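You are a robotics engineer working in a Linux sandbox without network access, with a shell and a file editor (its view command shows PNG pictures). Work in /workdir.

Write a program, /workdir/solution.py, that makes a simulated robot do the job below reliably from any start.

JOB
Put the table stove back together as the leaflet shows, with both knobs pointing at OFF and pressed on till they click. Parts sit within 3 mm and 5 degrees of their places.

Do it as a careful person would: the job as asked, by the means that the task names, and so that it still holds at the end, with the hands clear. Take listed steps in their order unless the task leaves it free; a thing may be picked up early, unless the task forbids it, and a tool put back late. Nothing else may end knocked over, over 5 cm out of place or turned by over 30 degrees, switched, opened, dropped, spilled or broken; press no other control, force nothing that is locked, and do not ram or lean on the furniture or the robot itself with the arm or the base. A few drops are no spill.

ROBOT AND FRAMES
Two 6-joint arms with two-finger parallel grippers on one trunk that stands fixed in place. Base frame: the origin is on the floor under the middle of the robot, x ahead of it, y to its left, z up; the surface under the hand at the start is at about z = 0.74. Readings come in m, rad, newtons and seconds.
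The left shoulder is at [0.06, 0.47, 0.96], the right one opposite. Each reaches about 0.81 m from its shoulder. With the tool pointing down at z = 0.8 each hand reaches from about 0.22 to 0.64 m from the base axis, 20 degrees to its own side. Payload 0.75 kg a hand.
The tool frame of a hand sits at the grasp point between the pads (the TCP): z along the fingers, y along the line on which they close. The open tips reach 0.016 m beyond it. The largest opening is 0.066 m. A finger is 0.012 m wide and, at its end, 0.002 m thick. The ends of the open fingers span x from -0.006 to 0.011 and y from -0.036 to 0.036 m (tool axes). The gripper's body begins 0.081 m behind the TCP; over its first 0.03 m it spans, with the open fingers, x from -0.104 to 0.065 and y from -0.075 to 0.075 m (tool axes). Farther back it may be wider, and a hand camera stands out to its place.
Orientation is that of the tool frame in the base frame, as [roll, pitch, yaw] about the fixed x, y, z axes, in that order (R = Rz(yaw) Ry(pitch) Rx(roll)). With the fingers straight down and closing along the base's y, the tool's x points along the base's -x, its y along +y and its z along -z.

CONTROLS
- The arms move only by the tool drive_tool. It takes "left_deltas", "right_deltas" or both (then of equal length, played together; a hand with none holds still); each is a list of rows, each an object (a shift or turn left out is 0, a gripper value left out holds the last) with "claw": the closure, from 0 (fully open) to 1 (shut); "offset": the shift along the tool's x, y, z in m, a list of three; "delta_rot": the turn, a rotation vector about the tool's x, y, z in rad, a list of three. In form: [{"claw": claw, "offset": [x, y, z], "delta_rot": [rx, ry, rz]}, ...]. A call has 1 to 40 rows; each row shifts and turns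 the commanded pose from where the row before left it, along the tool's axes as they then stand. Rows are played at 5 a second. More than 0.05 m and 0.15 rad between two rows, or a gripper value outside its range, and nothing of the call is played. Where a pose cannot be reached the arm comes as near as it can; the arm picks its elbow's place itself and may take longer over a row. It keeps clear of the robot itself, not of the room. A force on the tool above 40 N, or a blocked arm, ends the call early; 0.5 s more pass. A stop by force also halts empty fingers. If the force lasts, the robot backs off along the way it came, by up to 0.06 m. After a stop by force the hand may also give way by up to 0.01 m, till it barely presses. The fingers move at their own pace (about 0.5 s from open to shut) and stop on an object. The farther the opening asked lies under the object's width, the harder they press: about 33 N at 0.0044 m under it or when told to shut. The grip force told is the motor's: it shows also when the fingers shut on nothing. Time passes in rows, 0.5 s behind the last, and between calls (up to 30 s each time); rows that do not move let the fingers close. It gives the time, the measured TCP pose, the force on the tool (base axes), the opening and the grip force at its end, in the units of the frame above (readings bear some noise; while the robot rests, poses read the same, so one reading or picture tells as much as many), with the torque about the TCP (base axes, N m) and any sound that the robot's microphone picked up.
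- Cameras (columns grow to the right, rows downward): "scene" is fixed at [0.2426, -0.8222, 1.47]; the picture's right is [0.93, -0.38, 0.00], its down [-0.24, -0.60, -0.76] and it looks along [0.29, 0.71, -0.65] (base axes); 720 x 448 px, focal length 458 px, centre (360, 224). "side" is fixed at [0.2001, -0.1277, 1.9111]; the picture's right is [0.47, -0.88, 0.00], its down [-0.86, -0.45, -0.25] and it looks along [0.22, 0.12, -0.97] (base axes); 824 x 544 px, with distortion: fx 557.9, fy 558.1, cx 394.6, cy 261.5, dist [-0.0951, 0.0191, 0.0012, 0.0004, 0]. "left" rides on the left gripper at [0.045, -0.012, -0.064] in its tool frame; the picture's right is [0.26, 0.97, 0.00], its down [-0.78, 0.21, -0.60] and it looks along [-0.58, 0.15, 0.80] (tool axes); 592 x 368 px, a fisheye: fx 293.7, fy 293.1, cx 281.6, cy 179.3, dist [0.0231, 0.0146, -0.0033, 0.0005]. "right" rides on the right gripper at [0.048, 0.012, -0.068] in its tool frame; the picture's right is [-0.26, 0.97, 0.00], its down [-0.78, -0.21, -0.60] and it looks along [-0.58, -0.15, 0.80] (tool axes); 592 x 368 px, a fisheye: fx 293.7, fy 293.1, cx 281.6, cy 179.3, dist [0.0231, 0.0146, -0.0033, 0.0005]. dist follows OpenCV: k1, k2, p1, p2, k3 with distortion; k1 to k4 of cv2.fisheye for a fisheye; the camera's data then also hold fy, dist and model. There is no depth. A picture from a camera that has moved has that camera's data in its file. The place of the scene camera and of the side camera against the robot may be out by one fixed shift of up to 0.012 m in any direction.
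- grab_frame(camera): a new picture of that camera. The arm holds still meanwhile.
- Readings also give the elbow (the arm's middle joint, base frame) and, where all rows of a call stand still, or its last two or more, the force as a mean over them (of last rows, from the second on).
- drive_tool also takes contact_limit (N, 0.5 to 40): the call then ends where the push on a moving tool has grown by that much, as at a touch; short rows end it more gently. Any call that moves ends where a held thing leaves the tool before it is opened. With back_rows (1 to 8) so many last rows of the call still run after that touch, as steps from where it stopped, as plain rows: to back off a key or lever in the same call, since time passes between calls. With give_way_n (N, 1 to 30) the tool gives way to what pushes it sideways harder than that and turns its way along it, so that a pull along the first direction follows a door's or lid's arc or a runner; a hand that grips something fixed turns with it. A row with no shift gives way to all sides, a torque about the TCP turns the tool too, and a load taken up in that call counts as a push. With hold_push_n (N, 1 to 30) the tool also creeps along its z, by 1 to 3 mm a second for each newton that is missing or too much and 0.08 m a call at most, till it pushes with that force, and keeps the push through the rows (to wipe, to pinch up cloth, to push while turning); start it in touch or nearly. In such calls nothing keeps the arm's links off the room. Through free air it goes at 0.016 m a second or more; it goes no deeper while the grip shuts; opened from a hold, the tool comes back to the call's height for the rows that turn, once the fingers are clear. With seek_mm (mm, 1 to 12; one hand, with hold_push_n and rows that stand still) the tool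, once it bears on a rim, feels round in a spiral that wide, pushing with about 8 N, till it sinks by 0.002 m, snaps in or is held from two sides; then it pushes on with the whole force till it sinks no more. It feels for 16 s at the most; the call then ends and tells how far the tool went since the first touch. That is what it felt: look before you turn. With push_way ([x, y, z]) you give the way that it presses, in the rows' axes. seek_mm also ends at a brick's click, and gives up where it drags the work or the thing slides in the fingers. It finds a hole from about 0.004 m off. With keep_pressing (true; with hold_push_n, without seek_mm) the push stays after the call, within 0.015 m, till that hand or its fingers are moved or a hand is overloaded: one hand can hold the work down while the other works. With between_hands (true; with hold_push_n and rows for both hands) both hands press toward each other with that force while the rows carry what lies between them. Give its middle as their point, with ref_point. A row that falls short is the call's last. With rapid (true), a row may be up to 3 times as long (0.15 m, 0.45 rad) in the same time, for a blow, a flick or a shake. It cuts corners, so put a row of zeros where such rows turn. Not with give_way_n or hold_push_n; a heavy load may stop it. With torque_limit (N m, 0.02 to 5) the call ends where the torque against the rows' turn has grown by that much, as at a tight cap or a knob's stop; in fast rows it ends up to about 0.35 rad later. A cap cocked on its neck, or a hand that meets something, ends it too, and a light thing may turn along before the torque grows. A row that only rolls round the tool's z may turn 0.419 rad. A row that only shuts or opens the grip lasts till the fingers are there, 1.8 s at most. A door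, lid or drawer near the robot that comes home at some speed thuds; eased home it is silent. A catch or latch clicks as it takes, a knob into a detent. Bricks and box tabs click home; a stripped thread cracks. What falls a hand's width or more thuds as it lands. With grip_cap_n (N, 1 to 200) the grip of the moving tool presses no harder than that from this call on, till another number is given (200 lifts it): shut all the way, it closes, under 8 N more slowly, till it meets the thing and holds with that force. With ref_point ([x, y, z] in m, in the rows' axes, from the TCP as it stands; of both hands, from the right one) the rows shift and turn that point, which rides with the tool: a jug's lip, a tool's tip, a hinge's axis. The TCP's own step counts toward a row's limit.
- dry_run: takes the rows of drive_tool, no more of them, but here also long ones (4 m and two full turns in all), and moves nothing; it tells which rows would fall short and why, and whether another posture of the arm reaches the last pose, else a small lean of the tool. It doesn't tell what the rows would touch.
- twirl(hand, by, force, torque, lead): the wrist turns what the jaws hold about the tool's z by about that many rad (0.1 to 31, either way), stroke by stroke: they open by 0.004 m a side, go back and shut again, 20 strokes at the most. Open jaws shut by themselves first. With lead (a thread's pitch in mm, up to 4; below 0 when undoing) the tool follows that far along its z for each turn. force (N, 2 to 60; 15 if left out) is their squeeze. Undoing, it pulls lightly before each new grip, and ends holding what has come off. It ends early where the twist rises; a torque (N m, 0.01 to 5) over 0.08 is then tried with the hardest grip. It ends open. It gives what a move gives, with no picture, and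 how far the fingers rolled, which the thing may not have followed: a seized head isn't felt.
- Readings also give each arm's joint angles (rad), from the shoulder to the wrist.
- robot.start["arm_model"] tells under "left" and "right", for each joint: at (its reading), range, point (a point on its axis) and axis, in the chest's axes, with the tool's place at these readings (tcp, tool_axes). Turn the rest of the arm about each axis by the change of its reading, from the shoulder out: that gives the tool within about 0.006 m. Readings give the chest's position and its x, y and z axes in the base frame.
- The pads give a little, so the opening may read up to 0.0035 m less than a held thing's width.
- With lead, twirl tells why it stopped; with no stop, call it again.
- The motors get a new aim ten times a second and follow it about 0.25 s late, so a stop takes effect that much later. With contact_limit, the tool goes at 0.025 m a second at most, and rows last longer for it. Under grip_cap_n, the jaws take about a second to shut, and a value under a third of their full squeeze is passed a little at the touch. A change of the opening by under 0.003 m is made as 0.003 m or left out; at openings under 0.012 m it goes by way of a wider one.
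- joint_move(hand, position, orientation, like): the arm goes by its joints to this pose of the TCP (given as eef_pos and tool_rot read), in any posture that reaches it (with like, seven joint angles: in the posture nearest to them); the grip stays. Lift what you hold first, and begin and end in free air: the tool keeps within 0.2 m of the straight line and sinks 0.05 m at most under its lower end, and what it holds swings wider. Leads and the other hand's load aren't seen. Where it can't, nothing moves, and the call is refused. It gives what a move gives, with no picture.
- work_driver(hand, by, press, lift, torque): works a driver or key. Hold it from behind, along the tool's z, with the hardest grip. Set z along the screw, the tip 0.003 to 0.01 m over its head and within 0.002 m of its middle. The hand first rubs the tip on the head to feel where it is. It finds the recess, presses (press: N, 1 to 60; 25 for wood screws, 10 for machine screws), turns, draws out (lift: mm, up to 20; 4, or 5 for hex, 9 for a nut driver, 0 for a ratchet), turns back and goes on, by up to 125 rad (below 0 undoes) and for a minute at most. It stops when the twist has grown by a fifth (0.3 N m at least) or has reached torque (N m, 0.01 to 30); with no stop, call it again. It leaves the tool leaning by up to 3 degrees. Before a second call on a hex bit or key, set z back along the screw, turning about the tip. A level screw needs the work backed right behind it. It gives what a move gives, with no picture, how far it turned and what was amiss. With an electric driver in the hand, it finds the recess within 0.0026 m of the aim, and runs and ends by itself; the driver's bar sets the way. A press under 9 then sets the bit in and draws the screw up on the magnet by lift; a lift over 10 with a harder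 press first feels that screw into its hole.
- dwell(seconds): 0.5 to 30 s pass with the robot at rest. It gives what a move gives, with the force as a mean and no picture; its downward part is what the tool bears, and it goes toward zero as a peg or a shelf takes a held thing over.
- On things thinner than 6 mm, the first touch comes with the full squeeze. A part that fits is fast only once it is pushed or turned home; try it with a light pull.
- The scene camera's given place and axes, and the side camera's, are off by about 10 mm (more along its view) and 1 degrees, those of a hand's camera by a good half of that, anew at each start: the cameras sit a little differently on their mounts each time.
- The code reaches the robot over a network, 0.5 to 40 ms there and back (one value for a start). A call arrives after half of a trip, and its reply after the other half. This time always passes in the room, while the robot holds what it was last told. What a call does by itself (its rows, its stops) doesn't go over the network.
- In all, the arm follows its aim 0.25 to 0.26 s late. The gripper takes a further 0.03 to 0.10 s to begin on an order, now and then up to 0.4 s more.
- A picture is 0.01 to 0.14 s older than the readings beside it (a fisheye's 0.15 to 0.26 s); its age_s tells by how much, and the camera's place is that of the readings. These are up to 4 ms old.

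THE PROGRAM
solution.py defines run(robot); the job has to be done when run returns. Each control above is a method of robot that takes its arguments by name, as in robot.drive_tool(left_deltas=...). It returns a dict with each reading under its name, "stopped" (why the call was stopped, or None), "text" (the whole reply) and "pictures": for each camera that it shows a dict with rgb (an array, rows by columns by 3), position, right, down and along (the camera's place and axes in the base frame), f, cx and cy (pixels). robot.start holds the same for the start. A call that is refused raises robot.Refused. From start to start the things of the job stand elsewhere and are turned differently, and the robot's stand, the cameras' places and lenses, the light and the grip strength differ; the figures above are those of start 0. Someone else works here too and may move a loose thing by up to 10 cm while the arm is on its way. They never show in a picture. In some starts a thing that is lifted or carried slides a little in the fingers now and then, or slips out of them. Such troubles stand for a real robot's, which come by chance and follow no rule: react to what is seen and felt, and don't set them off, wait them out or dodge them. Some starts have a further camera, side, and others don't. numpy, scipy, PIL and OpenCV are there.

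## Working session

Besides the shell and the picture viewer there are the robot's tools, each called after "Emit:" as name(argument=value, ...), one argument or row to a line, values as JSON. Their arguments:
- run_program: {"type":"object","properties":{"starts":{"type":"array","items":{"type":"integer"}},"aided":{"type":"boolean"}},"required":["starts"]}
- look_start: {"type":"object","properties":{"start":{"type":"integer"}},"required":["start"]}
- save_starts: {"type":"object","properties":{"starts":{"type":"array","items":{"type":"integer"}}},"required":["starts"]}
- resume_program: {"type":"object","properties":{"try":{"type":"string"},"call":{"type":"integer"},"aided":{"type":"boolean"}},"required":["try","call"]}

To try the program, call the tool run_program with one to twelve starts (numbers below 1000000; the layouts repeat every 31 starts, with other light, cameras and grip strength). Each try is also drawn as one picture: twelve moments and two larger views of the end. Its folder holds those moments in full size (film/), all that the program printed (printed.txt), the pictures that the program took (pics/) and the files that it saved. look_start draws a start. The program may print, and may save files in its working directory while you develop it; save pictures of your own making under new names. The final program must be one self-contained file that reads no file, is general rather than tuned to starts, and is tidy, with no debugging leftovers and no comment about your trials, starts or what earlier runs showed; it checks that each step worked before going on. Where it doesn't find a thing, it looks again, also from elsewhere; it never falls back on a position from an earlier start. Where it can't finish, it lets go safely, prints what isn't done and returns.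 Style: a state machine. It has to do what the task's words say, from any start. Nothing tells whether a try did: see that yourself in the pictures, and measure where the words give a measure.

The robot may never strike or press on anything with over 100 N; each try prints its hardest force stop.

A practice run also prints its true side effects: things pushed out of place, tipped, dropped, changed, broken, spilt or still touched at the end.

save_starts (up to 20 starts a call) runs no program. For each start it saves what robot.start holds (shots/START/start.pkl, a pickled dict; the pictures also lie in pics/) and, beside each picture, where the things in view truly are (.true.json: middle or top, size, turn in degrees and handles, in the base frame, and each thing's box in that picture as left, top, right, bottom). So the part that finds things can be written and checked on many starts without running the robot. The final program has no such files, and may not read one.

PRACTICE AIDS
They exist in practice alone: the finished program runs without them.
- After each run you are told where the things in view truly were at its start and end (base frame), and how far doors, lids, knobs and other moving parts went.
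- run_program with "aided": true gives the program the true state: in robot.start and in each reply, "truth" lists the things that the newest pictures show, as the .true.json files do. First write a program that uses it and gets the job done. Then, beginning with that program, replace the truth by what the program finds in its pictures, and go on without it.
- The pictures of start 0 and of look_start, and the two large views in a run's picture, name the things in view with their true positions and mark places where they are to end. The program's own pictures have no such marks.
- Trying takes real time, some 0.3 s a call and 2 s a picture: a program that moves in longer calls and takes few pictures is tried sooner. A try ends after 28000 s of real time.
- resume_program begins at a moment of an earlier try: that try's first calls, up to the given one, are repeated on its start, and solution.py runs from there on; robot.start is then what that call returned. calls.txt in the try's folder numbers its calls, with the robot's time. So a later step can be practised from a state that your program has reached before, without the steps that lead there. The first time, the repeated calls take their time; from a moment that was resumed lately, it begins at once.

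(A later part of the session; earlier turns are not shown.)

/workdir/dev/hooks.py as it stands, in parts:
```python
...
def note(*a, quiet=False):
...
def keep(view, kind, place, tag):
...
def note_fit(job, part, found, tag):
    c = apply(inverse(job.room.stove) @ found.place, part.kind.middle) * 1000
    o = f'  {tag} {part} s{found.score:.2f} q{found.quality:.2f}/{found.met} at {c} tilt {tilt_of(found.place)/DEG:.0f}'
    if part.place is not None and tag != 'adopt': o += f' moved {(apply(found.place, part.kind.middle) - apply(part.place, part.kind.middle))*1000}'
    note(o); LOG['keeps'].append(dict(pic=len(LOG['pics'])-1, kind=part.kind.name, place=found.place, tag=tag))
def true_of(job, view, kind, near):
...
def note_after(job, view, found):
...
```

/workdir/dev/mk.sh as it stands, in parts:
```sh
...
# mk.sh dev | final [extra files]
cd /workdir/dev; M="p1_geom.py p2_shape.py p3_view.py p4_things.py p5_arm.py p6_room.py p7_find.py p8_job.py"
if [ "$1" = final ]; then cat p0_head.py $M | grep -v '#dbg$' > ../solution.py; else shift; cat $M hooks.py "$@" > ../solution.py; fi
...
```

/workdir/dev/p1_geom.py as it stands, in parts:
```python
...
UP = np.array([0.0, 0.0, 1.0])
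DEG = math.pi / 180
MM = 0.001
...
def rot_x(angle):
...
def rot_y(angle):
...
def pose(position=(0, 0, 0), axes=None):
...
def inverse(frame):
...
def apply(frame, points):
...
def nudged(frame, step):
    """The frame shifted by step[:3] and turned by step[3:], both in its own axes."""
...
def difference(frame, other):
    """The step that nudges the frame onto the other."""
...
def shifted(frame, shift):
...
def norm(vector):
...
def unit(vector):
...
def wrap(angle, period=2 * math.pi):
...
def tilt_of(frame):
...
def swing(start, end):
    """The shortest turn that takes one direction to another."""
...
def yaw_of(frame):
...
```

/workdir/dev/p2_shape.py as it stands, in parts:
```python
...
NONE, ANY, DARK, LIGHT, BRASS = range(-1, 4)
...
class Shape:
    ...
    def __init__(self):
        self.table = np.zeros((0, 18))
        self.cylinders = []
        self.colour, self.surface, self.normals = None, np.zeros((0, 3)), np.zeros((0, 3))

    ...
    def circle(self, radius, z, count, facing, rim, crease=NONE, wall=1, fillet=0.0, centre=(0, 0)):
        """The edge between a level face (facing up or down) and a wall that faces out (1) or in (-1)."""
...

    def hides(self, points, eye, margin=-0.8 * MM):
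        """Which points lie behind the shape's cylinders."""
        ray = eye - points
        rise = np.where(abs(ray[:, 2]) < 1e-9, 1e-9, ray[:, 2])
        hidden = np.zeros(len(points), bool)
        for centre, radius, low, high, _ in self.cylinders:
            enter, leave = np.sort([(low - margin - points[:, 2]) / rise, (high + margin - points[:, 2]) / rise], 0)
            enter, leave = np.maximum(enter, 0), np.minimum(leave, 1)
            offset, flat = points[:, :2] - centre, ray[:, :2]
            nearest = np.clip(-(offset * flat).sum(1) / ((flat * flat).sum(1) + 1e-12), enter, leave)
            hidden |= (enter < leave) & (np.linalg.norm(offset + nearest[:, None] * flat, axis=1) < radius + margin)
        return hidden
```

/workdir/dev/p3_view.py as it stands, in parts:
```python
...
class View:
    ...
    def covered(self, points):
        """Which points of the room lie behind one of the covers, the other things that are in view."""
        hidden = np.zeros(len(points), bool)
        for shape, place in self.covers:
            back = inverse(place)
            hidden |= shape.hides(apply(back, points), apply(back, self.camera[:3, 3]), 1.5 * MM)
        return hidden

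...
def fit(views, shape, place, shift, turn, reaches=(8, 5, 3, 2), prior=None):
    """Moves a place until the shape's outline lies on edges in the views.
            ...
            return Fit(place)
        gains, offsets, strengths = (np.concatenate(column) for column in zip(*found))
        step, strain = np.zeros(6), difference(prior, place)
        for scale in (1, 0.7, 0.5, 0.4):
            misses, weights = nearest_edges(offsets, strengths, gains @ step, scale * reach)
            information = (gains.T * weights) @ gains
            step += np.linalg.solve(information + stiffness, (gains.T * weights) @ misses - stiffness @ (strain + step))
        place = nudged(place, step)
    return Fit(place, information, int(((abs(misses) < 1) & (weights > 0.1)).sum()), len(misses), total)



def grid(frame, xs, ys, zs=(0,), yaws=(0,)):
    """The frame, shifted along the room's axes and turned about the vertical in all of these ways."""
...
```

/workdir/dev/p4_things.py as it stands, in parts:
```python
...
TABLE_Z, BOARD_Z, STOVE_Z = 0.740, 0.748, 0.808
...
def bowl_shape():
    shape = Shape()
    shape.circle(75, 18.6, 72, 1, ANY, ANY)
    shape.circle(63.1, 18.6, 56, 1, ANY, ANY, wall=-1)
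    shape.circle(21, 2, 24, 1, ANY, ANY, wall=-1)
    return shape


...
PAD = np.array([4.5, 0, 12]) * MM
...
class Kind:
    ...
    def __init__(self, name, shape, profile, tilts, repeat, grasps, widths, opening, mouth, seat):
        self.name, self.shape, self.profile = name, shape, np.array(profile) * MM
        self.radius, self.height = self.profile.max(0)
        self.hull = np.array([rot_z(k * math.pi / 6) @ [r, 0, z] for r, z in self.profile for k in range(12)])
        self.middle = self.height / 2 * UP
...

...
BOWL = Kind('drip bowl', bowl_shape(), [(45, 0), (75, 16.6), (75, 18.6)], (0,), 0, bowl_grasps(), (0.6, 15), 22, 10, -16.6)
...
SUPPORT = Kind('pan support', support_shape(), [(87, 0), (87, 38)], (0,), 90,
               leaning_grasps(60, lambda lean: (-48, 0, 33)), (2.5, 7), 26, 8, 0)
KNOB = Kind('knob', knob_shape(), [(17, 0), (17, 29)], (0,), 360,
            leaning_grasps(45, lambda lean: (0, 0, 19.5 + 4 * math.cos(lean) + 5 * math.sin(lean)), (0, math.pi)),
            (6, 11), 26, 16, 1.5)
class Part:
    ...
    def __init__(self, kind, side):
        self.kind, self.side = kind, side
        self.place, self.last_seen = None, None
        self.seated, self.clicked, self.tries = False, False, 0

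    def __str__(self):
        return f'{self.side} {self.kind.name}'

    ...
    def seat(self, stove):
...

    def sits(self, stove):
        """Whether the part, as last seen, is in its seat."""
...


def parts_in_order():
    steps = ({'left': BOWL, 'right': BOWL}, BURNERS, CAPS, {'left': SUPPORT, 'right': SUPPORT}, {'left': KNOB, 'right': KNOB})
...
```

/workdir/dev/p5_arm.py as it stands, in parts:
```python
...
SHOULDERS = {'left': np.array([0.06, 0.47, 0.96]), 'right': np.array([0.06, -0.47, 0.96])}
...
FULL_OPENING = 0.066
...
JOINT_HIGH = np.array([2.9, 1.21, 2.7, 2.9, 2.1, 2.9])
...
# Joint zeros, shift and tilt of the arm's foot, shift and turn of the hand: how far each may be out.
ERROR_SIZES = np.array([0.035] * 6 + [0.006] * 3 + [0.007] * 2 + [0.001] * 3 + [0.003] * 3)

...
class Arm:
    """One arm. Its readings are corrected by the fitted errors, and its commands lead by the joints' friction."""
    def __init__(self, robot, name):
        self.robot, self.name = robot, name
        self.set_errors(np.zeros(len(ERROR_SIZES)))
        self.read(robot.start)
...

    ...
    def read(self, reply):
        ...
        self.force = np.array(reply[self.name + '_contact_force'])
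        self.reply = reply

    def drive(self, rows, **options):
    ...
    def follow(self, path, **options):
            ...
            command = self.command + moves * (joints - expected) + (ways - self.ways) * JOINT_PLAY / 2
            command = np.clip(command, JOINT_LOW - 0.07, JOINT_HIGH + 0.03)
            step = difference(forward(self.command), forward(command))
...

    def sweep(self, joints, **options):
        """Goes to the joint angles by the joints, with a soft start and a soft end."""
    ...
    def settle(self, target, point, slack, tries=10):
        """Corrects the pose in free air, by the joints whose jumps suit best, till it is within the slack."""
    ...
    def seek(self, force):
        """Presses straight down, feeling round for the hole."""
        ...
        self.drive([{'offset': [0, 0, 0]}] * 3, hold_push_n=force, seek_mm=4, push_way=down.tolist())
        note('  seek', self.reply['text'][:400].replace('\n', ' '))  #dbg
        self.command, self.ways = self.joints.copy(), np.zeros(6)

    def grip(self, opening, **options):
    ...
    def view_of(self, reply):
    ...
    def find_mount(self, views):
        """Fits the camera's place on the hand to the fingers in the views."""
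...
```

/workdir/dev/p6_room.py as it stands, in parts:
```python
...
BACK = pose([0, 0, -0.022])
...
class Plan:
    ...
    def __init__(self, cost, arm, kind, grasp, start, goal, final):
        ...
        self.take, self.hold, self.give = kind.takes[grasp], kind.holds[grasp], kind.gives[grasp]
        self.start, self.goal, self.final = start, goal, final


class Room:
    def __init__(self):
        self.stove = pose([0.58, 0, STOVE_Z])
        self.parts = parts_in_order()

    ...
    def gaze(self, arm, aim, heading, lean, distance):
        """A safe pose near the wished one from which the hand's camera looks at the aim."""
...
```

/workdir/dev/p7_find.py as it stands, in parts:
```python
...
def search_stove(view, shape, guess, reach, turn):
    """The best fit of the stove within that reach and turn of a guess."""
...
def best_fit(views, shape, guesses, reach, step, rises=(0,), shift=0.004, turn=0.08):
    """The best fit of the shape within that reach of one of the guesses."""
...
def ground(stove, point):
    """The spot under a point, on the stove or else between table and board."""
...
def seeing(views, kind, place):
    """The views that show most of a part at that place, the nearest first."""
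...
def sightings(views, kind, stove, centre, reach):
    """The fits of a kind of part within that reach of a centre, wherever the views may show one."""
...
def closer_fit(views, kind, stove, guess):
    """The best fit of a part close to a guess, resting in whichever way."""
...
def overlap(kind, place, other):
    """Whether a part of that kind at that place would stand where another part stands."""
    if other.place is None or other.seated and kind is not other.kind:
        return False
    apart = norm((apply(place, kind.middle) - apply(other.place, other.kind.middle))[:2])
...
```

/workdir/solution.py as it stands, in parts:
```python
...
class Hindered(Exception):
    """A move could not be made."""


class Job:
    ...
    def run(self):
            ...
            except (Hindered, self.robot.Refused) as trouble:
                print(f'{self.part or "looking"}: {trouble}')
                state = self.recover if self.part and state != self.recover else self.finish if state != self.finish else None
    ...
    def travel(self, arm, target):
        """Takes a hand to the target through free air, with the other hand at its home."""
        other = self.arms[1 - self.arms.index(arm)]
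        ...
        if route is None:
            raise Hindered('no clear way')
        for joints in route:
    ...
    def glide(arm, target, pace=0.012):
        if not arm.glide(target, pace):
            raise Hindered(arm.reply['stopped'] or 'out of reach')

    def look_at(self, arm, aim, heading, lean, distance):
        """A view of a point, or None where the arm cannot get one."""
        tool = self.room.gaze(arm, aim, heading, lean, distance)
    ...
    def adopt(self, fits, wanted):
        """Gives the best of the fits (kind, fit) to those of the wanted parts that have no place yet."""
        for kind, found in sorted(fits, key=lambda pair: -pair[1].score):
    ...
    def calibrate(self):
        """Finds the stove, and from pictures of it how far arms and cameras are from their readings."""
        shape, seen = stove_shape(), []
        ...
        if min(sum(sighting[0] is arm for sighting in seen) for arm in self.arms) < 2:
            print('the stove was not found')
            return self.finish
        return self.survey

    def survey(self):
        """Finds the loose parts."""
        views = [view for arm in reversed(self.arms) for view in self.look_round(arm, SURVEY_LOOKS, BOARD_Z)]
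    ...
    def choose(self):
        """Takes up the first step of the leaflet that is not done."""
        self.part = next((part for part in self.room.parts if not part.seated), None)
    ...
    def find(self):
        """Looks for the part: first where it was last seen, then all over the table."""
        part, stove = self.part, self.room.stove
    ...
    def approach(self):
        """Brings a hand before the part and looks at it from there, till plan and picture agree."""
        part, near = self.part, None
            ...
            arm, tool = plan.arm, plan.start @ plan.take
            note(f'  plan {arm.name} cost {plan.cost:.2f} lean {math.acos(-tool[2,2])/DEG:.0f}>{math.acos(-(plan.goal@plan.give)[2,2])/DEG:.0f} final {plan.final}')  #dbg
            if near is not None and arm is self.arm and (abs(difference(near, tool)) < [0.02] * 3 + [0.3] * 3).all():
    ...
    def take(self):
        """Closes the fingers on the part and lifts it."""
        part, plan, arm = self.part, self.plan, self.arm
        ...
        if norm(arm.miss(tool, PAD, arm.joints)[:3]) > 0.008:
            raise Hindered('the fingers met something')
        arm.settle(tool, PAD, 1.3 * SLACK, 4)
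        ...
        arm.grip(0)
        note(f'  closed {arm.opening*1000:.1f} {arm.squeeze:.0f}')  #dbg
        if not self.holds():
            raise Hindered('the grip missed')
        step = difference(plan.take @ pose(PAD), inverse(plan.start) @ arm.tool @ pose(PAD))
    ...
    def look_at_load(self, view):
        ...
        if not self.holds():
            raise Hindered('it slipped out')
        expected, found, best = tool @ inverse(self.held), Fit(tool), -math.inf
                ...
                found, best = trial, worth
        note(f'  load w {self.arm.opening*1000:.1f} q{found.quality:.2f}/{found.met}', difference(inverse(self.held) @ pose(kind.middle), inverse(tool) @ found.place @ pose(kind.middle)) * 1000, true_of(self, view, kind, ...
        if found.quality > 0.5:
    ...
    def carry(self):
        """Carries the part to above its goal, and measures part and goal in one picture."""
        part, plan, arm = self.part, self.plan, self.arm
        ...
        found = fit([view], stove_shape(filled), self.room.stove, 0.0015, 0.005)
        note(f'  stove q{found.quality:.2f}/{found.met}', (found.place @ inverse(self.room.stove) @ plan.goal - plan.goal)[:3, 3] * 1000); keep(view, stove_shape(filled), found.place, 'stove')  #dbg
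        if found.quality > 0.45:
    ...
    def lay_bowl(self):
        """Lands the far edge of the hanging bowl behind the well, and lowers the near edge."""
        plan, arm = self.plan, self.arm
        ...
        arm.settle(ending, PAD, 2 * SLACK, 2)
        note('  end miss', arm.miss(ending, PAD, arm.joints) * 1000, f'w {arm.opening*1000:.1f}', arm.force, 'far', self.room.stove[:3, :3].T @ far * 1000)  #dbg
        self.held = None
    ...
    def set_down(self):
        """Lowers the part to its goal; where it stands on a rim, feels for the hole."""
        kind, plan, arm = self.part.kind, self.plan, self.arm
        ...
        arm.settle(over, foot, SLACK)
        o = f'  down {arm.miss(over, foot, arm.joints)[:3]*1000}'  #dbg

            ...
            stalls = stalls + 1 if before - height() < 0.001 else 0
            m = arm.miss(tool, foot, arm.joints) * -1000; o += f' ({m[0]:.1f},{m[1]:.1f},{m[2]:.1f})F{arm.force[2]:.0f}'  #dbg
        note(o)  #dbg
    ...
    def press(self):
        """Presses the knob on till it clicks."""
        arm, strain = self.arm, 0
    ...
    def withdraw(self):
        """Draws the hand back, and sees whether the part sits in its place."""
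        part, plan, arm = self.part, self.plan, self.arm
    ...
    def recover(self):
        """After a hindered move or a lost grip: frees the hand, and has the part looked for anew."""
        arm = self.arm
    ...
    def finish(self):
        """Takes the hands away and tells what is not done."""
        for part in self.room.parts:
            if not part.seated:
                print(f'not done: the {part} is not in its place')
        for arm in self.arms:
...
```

```bash
cd /workdir/dev; python - <<'E'
s=open('p5_arm.py').read()
s=s.replace("ERROR_SIZES = np.array([0.035] * 6 + ","ERROR_SIZES = np.array([0.025, 0.02, 0.02, 0.05, 0.04, 0.05] + ")
s=s.replace("JOINT_LOW - 0.07, JOINT_HIGH + 0.03)","JOINT_LOW - 0.07, JOINT_HIGH + 0.01)")
s=s.replace('''        self.robot, self.name = robot, name
''','''        self.robot, self.name, self.sounds = robot, name, ''
''')
s=s.replace('''        self.reply = reply
''','''        self.reply, self.sounds = reply, self.sounds + str(reply.get('heard') or '')
''')
s=s.replace('''        note('  seek', self.reply['text'][:400].replace('\\n', ' '))  #dbg
''','')
open('p5_arm.py','w').write(s)

s=open('p2_shape.py').read()
s=s.replace('''        self.cylinders = []
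''','''        self.cylinders, self.screens = [], []
''',1)
s=s.replace('''    def hides(self, points, eye, margin=-0.8 * MM):
        """Which points lie behind the shape's cylinders."""
''','''    def hides(self, points, eye, foreign=False):
        """Which points lie behind the shape's cylinders, or, if they are not its own, behind its screens."""
        margin = (1.5 if foreign else -0.8) * MM
''')
s=s.replace("        for centre, radius, low, high, _ in self.cylinders:\n            enter","        for centre, radius, low, high, *_ in self.cylinders + self.screens * foreign:\n            enter")
open('p2_shape.py','w').write(s)
s=open('p3_view.py').read()
s=s.replace("apply(back, self.camera[:3, 3]), 1.5 * MM)","apply(back, self.camera[:3, 3]), foreign=True)")
s=s.replace("len(misses), total)\n\n\n\n","len(misses), total)\n\n\n")
open('p3_view.py','w').write(s)

s=open('p4_things.py').read()
s=s.replace('''    shape.circle(21, 2, 24, 1, ANY, ANY, wall=-1)
''','''    shape.circle(21, 2, 24, 1, ANY, ANY, wall=-1)
    shape.screens = [(np.zeros(2), 0.075, 0.016, 0.0186), (np.zeros(2), 0.055, 0, 0.016)]
''')
old=s[s.index("        self.place, self.last_seen = None, None"):s.index("    def __str__(self):")]
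s=s.replace(old,'''        self.place, self.score, self.last_seen, self.mistakes = None, 0, None, []
        self.seated, self.clicked, self.tries = False, False, 0

''')
old=s[s.index("    def sits(self, stove):"):s.index("def parts_in_order")]
s=s.replace(old,'''    def sits(self, stove, slack=0.0045):
        """Whether the part, as last seen, is in its seat."""
        if self.place is None:
            return False
        seen = inverse(self.seat(stove)) @ self.place
        off = apply(seen, self.kind.height * UP) - self.kind.height * UP
        turned = abs(wrap(yaw_of(seen), self.kind.repeat)) if self.kind.repeat else 0
        return (norm(off[:2]) < slack and abs(off[2]) < 0.0048 and turned < 4.5 * DEG
                and tilt_of(seen) < (2.5 if self.kind.radius > 0.04 else 8) * DEG)


''')
open('p4_things.py','w').write(s)
E
cat > p8_job.py <<'E'


# ---------------------------------------------------------------------------
# The job, as a state machine: each state is a method that returns the next
# ---------------------------------------------------------------------------

# Looks: the aim in the stove's frame (mm) on the left side, heading and lean (degrees), distance (mm)
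CALIBRATION_LOOKS = [(-60, 60, -20, 0, 300), (-45, 80, -60, 20, 240), (-35, 80, 5, 30, 220), (-20, 110, -95, 25, 320),
                     (-110, 60, -10, 15, 340)]
SURVEY_LOOKS = [(-195, 50, -30, 5, 250), (-200, 170, 10, 0, 250), (-200, 290, -10, 0, 270), (-140, 420, 0, 0, 320),
                (70, 420, 0, 10, 310)]
STOVE_LOOKS = [(10, 120, -30, 15, 230), (-80, 45, -30, 15, 210)]
SLACK = np.array([0.9, 0.9, 1.5, 25, 25, 30]) * 0.001
NO_LOAD = np.zeros((0, 3))
MOST_TRIES = 8


class Hindered(Exception):
    """A move could not be made."""


class Job:
    def __init__(self, robot):
        self.robot, self.room = robot, Room()
        self.arms = [Arm(robot, name) for name in SHOULDERS]
        self.part = self.plan = self.arm = None
        self.held = self.taken_at = None
        self.troubles = self.inspections = 0

    def run(self):
        state = self.calibrate
        while state:
            note(state.__name__, self.part)  #dbg
            try:
                state = state()
            except (Hindered, self.robot.Refused) as trouble:
                print(f'{self.part or "looking"}: {trouble}')
                note('  TROUBLE', trouble)  #dbg
                self.troubles += 1
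                if state == self.finish or self.troubles > 40:
                    return
                state = self.let_down if state == self.put_back else self.recover

    # -- Moving and looking

    def travel(self, arm, target):
        """Takes a hand to the target through free air, with the other hand at its home."""
        other = self.arms[1 - self.arms.index(arm)]
        if target is not arm.home and norm(other.tool[:3, 3] - other.home[:3, 3]) > 0.03:
            self.travel(other, other.home)
        holding = arm is self.arm and self.held is not None
        route = self.room.route(arm, target, apply(inverse(self.held), self.part.kind.hull) if holding else NO_LOAD)
        if route is None:
            raise Hindered('no clear way')
        for joints in route:
            if abs(joints - arm.joints).max() > 0.04 and not arm.sweep(joints):
                raise Hindered(arm.reply['stopped'])
        self.glide(arm, target)

    @staticmethod
    def glide(arm, target, pace=0.012):
        if not arm.glide(target, pace):
            raise Hindered(arm.reply['stopped'] or 'out of reach')

    def look_at(self, arm, aim, heading, lean, distance):
        """A view of a point, or None where the arm cannot get one."""
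        tool = self.room.gaze(arm, aim, heading, lean, distance)
        if tool is None:
            return None
        self.travel(arm, tool)
        return arm.look()

    def look_round(self, arm, looks, height):
        side = 1 if arm.name == 'left' else -1
        for x, y, heading, lean, distance in looks:
            aim = apply(self.room.stove, [x * MM, side * y * MM, height - STOVE_Z])
            view = self.look_at(arm, aim, side * heading * DEG, lean * DEG, distance * MM)
            if view:
                yield view

    def stove_shape(self):
        return stove_shape([part.side for part in self.room.parts if part.kind is BOWL and part.seated])

    def offset_in(self, view, near):
        """By how much the view shows the stove, near a point, away from where it is known to be."""
        stove, covers = self.room.stove, view.covers
        view.covers = covers + [(part.kind.shape, part.place) for part in self.room.parts if part.seated and part.kind is not BOWL]
        found = fit([view], self.stove_shape(), stove, 0.0013, 0.004)
        view.covers = covers
        offset = apply(found.place @ inverse(stove), near) - near
        note(f'  stove q{found.quality:.2f}/{found.met}', offset * 1000); keep(view, None, found.place, 'stove')  #dbg
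        return offset if found.quality > 0.55 else np.zeros(3)

    def adopt(self, fits, wanted):
        """Gives the best of the fits (kind, fit) to those of the wanted parts that have no place yet."""
        for kind, found in sorted(fits, key=lambda pair: -pair[1].score):
            part = next((part for part in wanted if part.kind is kind and part.place is None), None)
            if part is None or found.score < 0.53 + 0.06 * sum(norm(found.place[:3, 3] - spot) < 0.02 for spot in part.mistakes):
                continue
            rivals = [other for other in self.room.parts if overlap(kind, found.place, other)]
            if all(not other.seated and other not in wanted and other.score < found.score + 0.03 for other in rivals):
                for other in rivals:
                    other.place = None
                part.place, part.score = found.place, found.score
                note_fit(self, part, found, 'adopt')  #dbg
        for left, right in zip(self.room.parts[::2], self.room.parts[1::2]):
            if left.kind is right.kind and not left.seated and not right.seated:
                aside = [0 if part.place is None else apply(inverse(self.room.stove), part.place[:3, 3])[1] for part in (left, right)]
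                if aside[0] < aside[1]:
                    left.place, right.place, left.score, right.score = right.place, left.place, right.score, left.score

    def holds(self):
        low, high = self.part.kind.widths
        return low < self.arm.opening < high

    def look_at_load(self):
        """Measures how the part sits in the fingers, and gives the view."""
        kind, view, tool = self.part.kind, self.arm.look(), self.arm.tool
        if not self.holds():
            raise Hindered('it slipped out')
        expected, found, best = tool @ inverse(self.held), None, -math.inf
        for slide, droop, swung in itertools.product((0, 3, 6, 10), (0, -5, 5) if kind is BOWL else (0,), (0, -8, 8, -18, 18)):
            turned = tool @ pose(PAD, rot_x(droop * DEG) @ rot_y(swung * DEG)) @ pose(-PAD) @ inverse(self.held)
            trial = fit([view], kind.shape, shifted(turned, -slide * MM * UP), (0.001, 0.001, 0.002), 0.035, (7, 5, 3, 2))
            step = difference(expected @ pose(kind.middle), trial.place @ pose(kind.middle))
            worth = trial.score - 10 * norm(step[:3]) - 0.25 * norm(step[3:5])
            if worth > best:
                found, best = trial, worth
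        note(f'  load w {self.arm.opening*1000:.1f} q{found.quality:.2f}/{found.met}', difference(inverse(self.held) @ pose(kind.middle), inverse(tool) @ found.place @ pose(kind.middle))[:5] * 1000, true_of(self, view, kind, found.place)); keep(view, kind, found.place, 'load')  #dbg
        if found.quality > 0.5:
            self.held = inverse(found.place) @ tool
        view.covers = [(kind.shape, tool @ inverse(self.held))]
        return view

    def lift_height(self):
        return 0.095 if self.part.kind is BOWL else 0.035

    # -- States

    def calibrate(self):
        """Finds the stove, and from pictures of it how far arms and cameras are from their readings."""
        shape, seen = stove_shape(), []

        def sight(arm, view, reach, turn):
            found = search_stove(view, shape, self.room.stove, reach, turn)
            note('  stove', arm.name, f'{found.quality:.2f}/{found.met}', quiet=True)  #dbg
            if found.quality > 0.6 and found.met > 60:
                seen.append((arm, view.joints, inverse(view.camera) @ found.place, found.information))
                self.room.stove = calibrate(self.arms, seen, found.place if len(seen) == 1 else self.room.stove)

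        views = {arm: [arm.view_of(self.robot.start)] for arm in self.arms}
        for arm in self.arms:
            arm.find_mount(views[arm])
            sight(arm, views[arm][0], 0.2, 15 * DEG)
        for arm in self.arms:
            for k, look in enumerate(CALIBRATION_LOOKS):
                arm.grip(0.033 if k in (0, 2) else FULL_OPENING)
                for view in self.look_round(arm, [look], STOVE_Z if seen else STOVE_Z + 0.08):
                    views[arm].append(view)
                    arm.find_mount(views[arm]) if k in (0, 4) else None
                    sight(arm, view, *((0.05, 7 * DEG) if seen else (0.2, 15 * DEG)))
        if min(sum(sighting[0] is arm for sighting in seen) for arm in self.arms) < 2:
            print('the stove was not found')
            return self.finish
        return self.survey

    def survey(self):
        """Finds the loose parts."""
        views = [view for arm in reversed(self.arms) for view in self.look_round(arm, SURVEY_LOOKS, BOARD_Z)]
        stove, parts = self.room.stove, self.room.parts
        kinds = list({part.kind: None for part in parts})
        self.adopt([(kind, found) for kind in kinds for found in sightings(views, kind, stove, stove[:3, 3], 0.6)], parts)
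        return self.choose

    def choose(self):
        """Takes up the first step of the leaflet that is not done."""
        self.part = next((part for part in self.room.parts if not part.seated), None)
        if self.part is None:
            return self.inspect if self.inspections < 3 else self.finish
        if self.part.tries >= MOST_TRIES:
            return self.finish
        self.part.tries += 1
        return self.find if self.part.place is None else self.approach

    def find(self):
        """Looks for the part: first where it was last seen, then all over the table."""
        part, stove = self.part, self.room.stove
        own = next(arm for arm in self.arms if arm.name == part.side)

        def looks():
            if part.last_seen is not None:
                arm = min(self.arms, key=lambda arm: norm(part.last_seen - SHOULDERS[arm.name]) - (0.1 if arm is own else 0))
                arm.grip(FULL_OPENING)
                x, y, _ = part.last_seen - SHOULDERS[arm.name]
                for turn in (-35, 35):
                    yield self.look_at(arm, ground(stove, part.last_seen), math.atan2(y, x) + turn * DEG, 10 * DEG, 0.25)
            for arm in sorted(self.arms, key=lambda arm: arm is not own):
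                arm.grip(FULL_OPENING)
                yield from self.look_round(arm, SURVEY_LOOKS, BOARD_Z)
                yield from self.look_round(arm, STOVE_LOOKS, STOVE_Z)

        views = []
        for view in filter(None, looks()):
            views.append(view)
            if len(views) >= 2:
                fits = sightings(views[-2:], part.kind, stove, stove[:3, 3], 0.6)
                fits.append(best_fit(views[-2:], part.kind.shape, [part.seat(stove)], 0.006, 0.002, (-0.002, 0.002)))
                self.adopt([(part.kind, found) for found in fits], [part])
                if part.place is not None:
                    part.seated = part.sits(stove) and (part.clicked or part.kind is not KNOB)
                    return self.choose if part.seated else self.approach
        return self.choose

    def approach(self):
        """Brings a hand before the part and looks at it from there, till plan and picture agree."""
        part, near = self.part, None
        for _ in range(4):
            part.last_seen = apply(part.place, part.kind.middle)
            self.plan = plan = self.room.plan(self.arms, part, near)
            if plan is None:
                note('  NO PLAN')  #dbg
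                break
            arm, tool = plan.arm, plan.start @ plan.take
            note(f'  plan {arm.name} cost {plan.cost:.2f} lean {math.acos(-tool[2,2])/DEG:.0f}>{math.acos(-(plan.goal@plan.give)[2,2])/DEG:.0f} final {plan.final}')  #dbg
            if near is not None and arm is self.arm and (abs(difference(near, tool)) < [0.02] * 3 + [0.3] * 3).all():
                return self.take
            self.arm, near = arm, tool
            arm.grip(part.kind.opening)
            before = tool @ pose([0, 0, -0.035])
            self.travel(arm, shifted(before, max(apply(part.place, part.kind.hull)[:, 2].max() + 0.038 - before[2, 3], 0.012) * UP))
            found = closer_fit([arm.look()], part.kind, self.room.stove, part.place)
            note_fit(self, part, found, 'pre')  #dbg
            if found.score < 0.45:
                part.mistakes.append(part.place[:3, 3])
                break
            part.place = found.place
        part.place = None
        return self.choose

    def take(self):
        """Closes the fingers on the part and lifts it."""
        part, plan, arm = self.part, self.plan, self.arm
        tool = plan.start @ plan.take
        self.glide(arm, tool @ BACK)
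        arm.settle(tool @ BACK, PAD, 1.4 * SLACK, 4)
        self.glide(arm, tool, 0.005)
        if norm(arm.miss(tool, PAD, arm.joints)[:3]) > 0.008:
            raise Hindered('the fingers met something')
        arm.settle(tool, PAD, 1.3 * SLACK, 5)
        miss = arm.miss(tool, PAD, arm.joints)[:3] * 1000  #dbg
        arm.grip(0)
        note(f'  closed {arm.opening*1000:.1f} {arm.squeeze:.0f}', miss)  #dbg
        if not self.holds():
            raise Hindered('the grip missed')
        step = difference(plan.take @ pose(PAD), inverse(plan.start) @ arm.tool @ pose(PAD))
        self.held = plan.hold if part.kind is BOWL else nudged(plan.hold @ pose(PAD), step * [1, 0, 1, 0, 1, 0]) @ pose(-PAD)
        self.taken_at, arm.sounds = arm.tool, ''
        if part.kind is KNOB and part.sits(self.room.stove):
            return self.press
        part.place, part.clicked = None, False
        self.glide(arm, shifted(arm.tool, 0.012 * UP), 0.003)
        self.glide(arm, shifted(arm.tool, self.lift_height() * UP), 0.008)
        self.look_at_load()
        return self.carry

    def carry(self):
        """Carries the part to above its goal, and measures part and goal in one picture."""
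        kind, plan, arm = self.part.kind, self.plan, self.arm
        tool = plan.goal @ (plan.give if kind is BOWL else self.held)
        lowest = apply(tool @ inverse(self.held), kind.hull)[:, 2].min()
        self.travel(arm, shifted(tool, (plan.mouth + 0.018 - lowest) * UP))
        self.target = shifted(plan.goal, self.offset_in(self.look_at_load(), plan.goal[:3, 3]))
        return self.lay_bowl if kind is BOWL else self.set_down

    def lay_bowl(self):
        """Lands the far edge of the hanging bowl behind the well, and lowers the near edge."""
        arm = self.arm
        tool = self.target @ self.plan.give
        hanging, pads = tool @ inverse(self.held), apply(tool, PAD)
        level = pose(pads, swing(hanging[:3, 2], UP)) @ pose(-pads) @ hanging
        onward = unit((level[:3, 3] - pads) * [1, 1, 0])
        far, goal = BOWL.radius * onward - BOWL.seat * UP, self.target[:3, 3] - 0.002 * onward
        landing = shifted(tool, goal + far - apply(hanging @ inverse(level), level[:3, 3] + far))
        ending = shifted(tool, goal - level[:3, 3] + 0.014 * UP)
        self.glide(arm, shifted(landing, 0.008 * UP), 0.008)
        arm.settle(shifted(landing, 0.008 * UP), PAD, 2 * SLACK, 3)
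        self.glide(arm, landing, 0.004)
        self.glide(arm, ending, 0.005)
        arm.settle(ending, PAD, 2 * SLACK, 2)
        note('  end miss', arm.miss(ending, PAD, arm.joints)[:3] * 1000, f'w {arm.opening*1000:.1f}', 'far', self.room.stove[:3, :3].T @ onward)  #dbg
        self.part.place, self.held = self.target, None
        arm.grip(0.03)
        self.glide(arm, shifted(arm.tool, 0.003 * UP - 0.012 * onward), 0.003)
        return self.withdraw

    def set_down(self):
        """Lowers the part to its goal; where it stands on a rim, feels for the hole."""
        kind, plan, arm = self.part.kind, self.plan, self.arm
        tool, foot = self.target @ self.held, inverse(self.held)[:3, 3]
        over = shifted(tool, (plan.mouth + 0.003 - plan.goal[2, 3]) * UP)
        self.glide(arm, over, 0.005)
        arm.settle(over, foot, SLACK)
        o = f'  down {arm.miss(over, foot, arm.joints)[:3]*1000}'  #dbg

        def height():
            return -arm.miss(tool, foot, arm.joints)[2]

        stalls = 0
        while height() > 0.0025 and stalls < 2:
            before = height()
            self.glide(arm, shifted(tool, max(before - 0.005, 0.0005) * UP), 0.002)
            stalls = stalls + 1 if before - height() < 0.001 else 0
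            m = arm.miss(tool, foot, arm.joints) * -1000; o += f' ({m[0]:.1f},{m[1]:.1f},{m[2]:.1f})F{arm.force[2]:.0f}'  #dbg
        note(o)  #dbg
        if height() > 0.0045 and plan.final and kind is not SUPPORT:
            arm.seek(8)
            note('  sought', arm.miss(tool, foot, arm.joints)[:3] * -1000, arm.force)  #dbg
        if not self.holds():
            raise Hindered('it slipped out')
        if height() > 0.0045:
            self.glide(arm, shifted(arm.tool, 0.015 * UP), 0.004)
            self.part.tries += 1
            return self.carry if self.part.tries % 4 else self.put_back
        if kind is KNOB and plan.final:
            return self.press
        arm.settle(shifted(tool, (max(height(), 0) + 0.0005) * UP), foot, SLACK * [1, 1, 1.3, 1, 1, 1], 6)
        note('  rest', arm.miss(tool, foot, arm.joints)[:3] * -1000)  #dbg
        return self.let_go

    def press(self):
        """Presses the knob on till it clicks."""
        arm, strain = self.arm, 0
        while not ('snap' in arm.sounds or 'click' in arm.sounds) and strain < 0.045 and arm.force[2] < 31:
            before = arm.tool
            self.glide(arm, shifted(before, -0.004 * UP), 0.003)
            strain += max(0.004 - (before[2, 3] - arm.tool[2, 3]), 0.001)
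        self.part.clicked = 'snap' in arm.sounds or 'click' in arm.sounds
        note('  press', arm.force, f'{strain * 1000:.0f}', self.part.clicked)  #dbg
        self.glide(arm, shifted(arm.tool, strain * UP), 0.004)
        return self.let_go

    def let_go(self):
        self.part.place, self.held = self.arm.tool @ inverse(self.held), None
        self.arm.grip(self.part.kind.opening)
        return self.withdraw

    def withdraw(self):
        """Draws the hand back, and sees whether the part sits in its place."""
        part, stove, arm = self.part, self.room.stove, self.arm
        part.last_seen = part.place[:3, 3]
        self.glide(arm, shifted(arm.tool @ pose([0, 0, -0.012]), 0.008 * UP), 0.004)
        self.glide(arm, shifted(arm.tool @ pose([0, 0, -0.025]), 0.012 * UP), 0.008)
        arm.grip(FULL_OPENING)
        view = arm.look()
        guesses = [part.place, pose(part.seat(stove)[:3, 3], self.plan.goal[:3, :3])][:1 + self.plan.final]
        found = best_fit([view], part.kind.shape, guesses, 0.006, 0.0015, (-0.002, 0.002), 0.003, 0.05)
        view.covers = [(part.kind.shape, found.place)] * (part.kind is not BOWL)
        part.seated = part.kind is BOWL
        found.place = shifted(found.place, -self.offset_in(view, part.last_seen))
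        note_after(self, view, found)  #dbg
        part.place, part.score = found.place if found.score > 0.42 else None, found.score
        strict = part.kind is SUPPORT and part.tries < 3
        part.seated = part.sits(stove, 0.0023 if strict else 0.0045) and (part.clicked or part.kind is not KNOB)
        return self.choose

    def recover(self):
        """After a hindered move or a lost grip: frees the hand, and has the part looked for anew."""
        if self.held is not None and self.holds():
            return self.put_back
        if self.held is not None:
            self.part.last_seen, self.held = apply(self.arm.tool, PAD), None
        for arm in self.arms:
            if arm.tool[2, 3] < 0.9:
                arm.grip(max(arm.opening, self.part.kind.opening if self.part else 0))
                arm.glide(shifted(arm.tool @ pose([0, 0, -0.02]), 0.03 * UP), 0.008)
        if self.part is None:
            return self.survey if self.room.stove_known else self.calibrate
        self.part.place = None
        return self.choose

    def put_back(self):
        """Takes the part back to where it came from."""
        self.glide(self.arm, shifted(self.arm.tool, 0.02 * UP), 0.005)
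        self.travel(self.arm, shifted(self.taken_at, self.lift_height() * UP))
        return self.let_down

    def let_down(self):
        """Lowers the part till it is borne, and opens the fingers."""
        arm = self.arm
        for _ in range(60):
            before = arm.tool
            if not arm.glide(shifted(before, -0.006 * UP), 0.004) or arm.force[2] > 9 or before[2, 3] < TABLE_Z + 0.02:
                break
        self.part.last_seen, self.held = apply(arm.tool, PAD), None
        return self.recover

    def inspect(self):
        """Looks the stove over, and has whatever is no longer in its place done again."""
        self.inspections += 1
        for arm in self.arms:
            arm.grip(FULL_OPENING)
            views = list(self.look_round(arm, STOVE_LOOKS, STOVE_Z))
            for part in self.room.parts[4:]:
                shown = seeing(views, part.kind, part.place) if part.side == arm.name else []
                if shown:
                    found = best_fit(shown, part.kind.shape, [part.place], 0.004, 0.002, shift=0.003, turn=0.04)
                    note_fit(self, part, found, 'inspect')  #dbg
                    part.place = found.place if found.score > 0.4 else None
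                    if not part.sits(self.room.stove, 0.006):
                        part.seated, part.place = False, None
        return self.finish if all(part.seated for part in self.room.parts) else self.choose

    def finish(self):
        """Takes the hands away and tells what is not done."""
        for part in self.room.parts:
            if not part.seated:
                print(f'not done: the {part} is not in its place')
        for arm in self.arms:
            self.travel(arm, arm.home)


def run(robot):
    Job(robot).run()
E
python - <<'E'
s=open('/workdir/dev/p6_room.py').read()
s=s.replace('''        self.start, self.goal, self.final = start, goal, final
''','''        self.start, self.goal, self.final = start, goal, final
        self.mouth = STOVE_Z + (kind.mouth if final else 0)
''')
s=s.replace("        self.stove = pose([0.58, 0, STOVE_Z])\n","        self.stove, self.stove_known = pose([0.58, 0, STOVE_Z]), False\n")
open('/workdir/dev/p6_room.py','w').write(s)
s=open('/workdir/dev/p8_job.py').read()
s=s.replace('''            return self.finish
        return self.survey
''','''            return self.finish
        self.room.stove_known = True
        return self.survey
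''')
s=s.replace("        self.held = self.taken_at = None\n","        self.held = self.taken_at = self.target = None\n")
open('/workdir/dev/p8_job.py','w').write(s)
s=open('/workdir/dev/p7_find.py').read()
s=s.replace('''    if other.place is None or other.seated and kind is not other.kind:
''','''    if other.place is None or other.seated and kind.family != other.kind.family:
''')
open('/workdir/dev/p7_find.py','w').write(s)
s=open('/workdir/dev/p4_things.py').read()
s=s.replace("        self.name, self.shape, self.profile = name, shape, np.array(profile) * MM\n","        self.name, self.family, self.shape, self.profile = name, name.split()[-1], shape, np.array(profile) * MM\n")
open('/workdir/dev/p4_things.py','w').write(s)
E
./mk.sh dev
```

```text
(no output)
```

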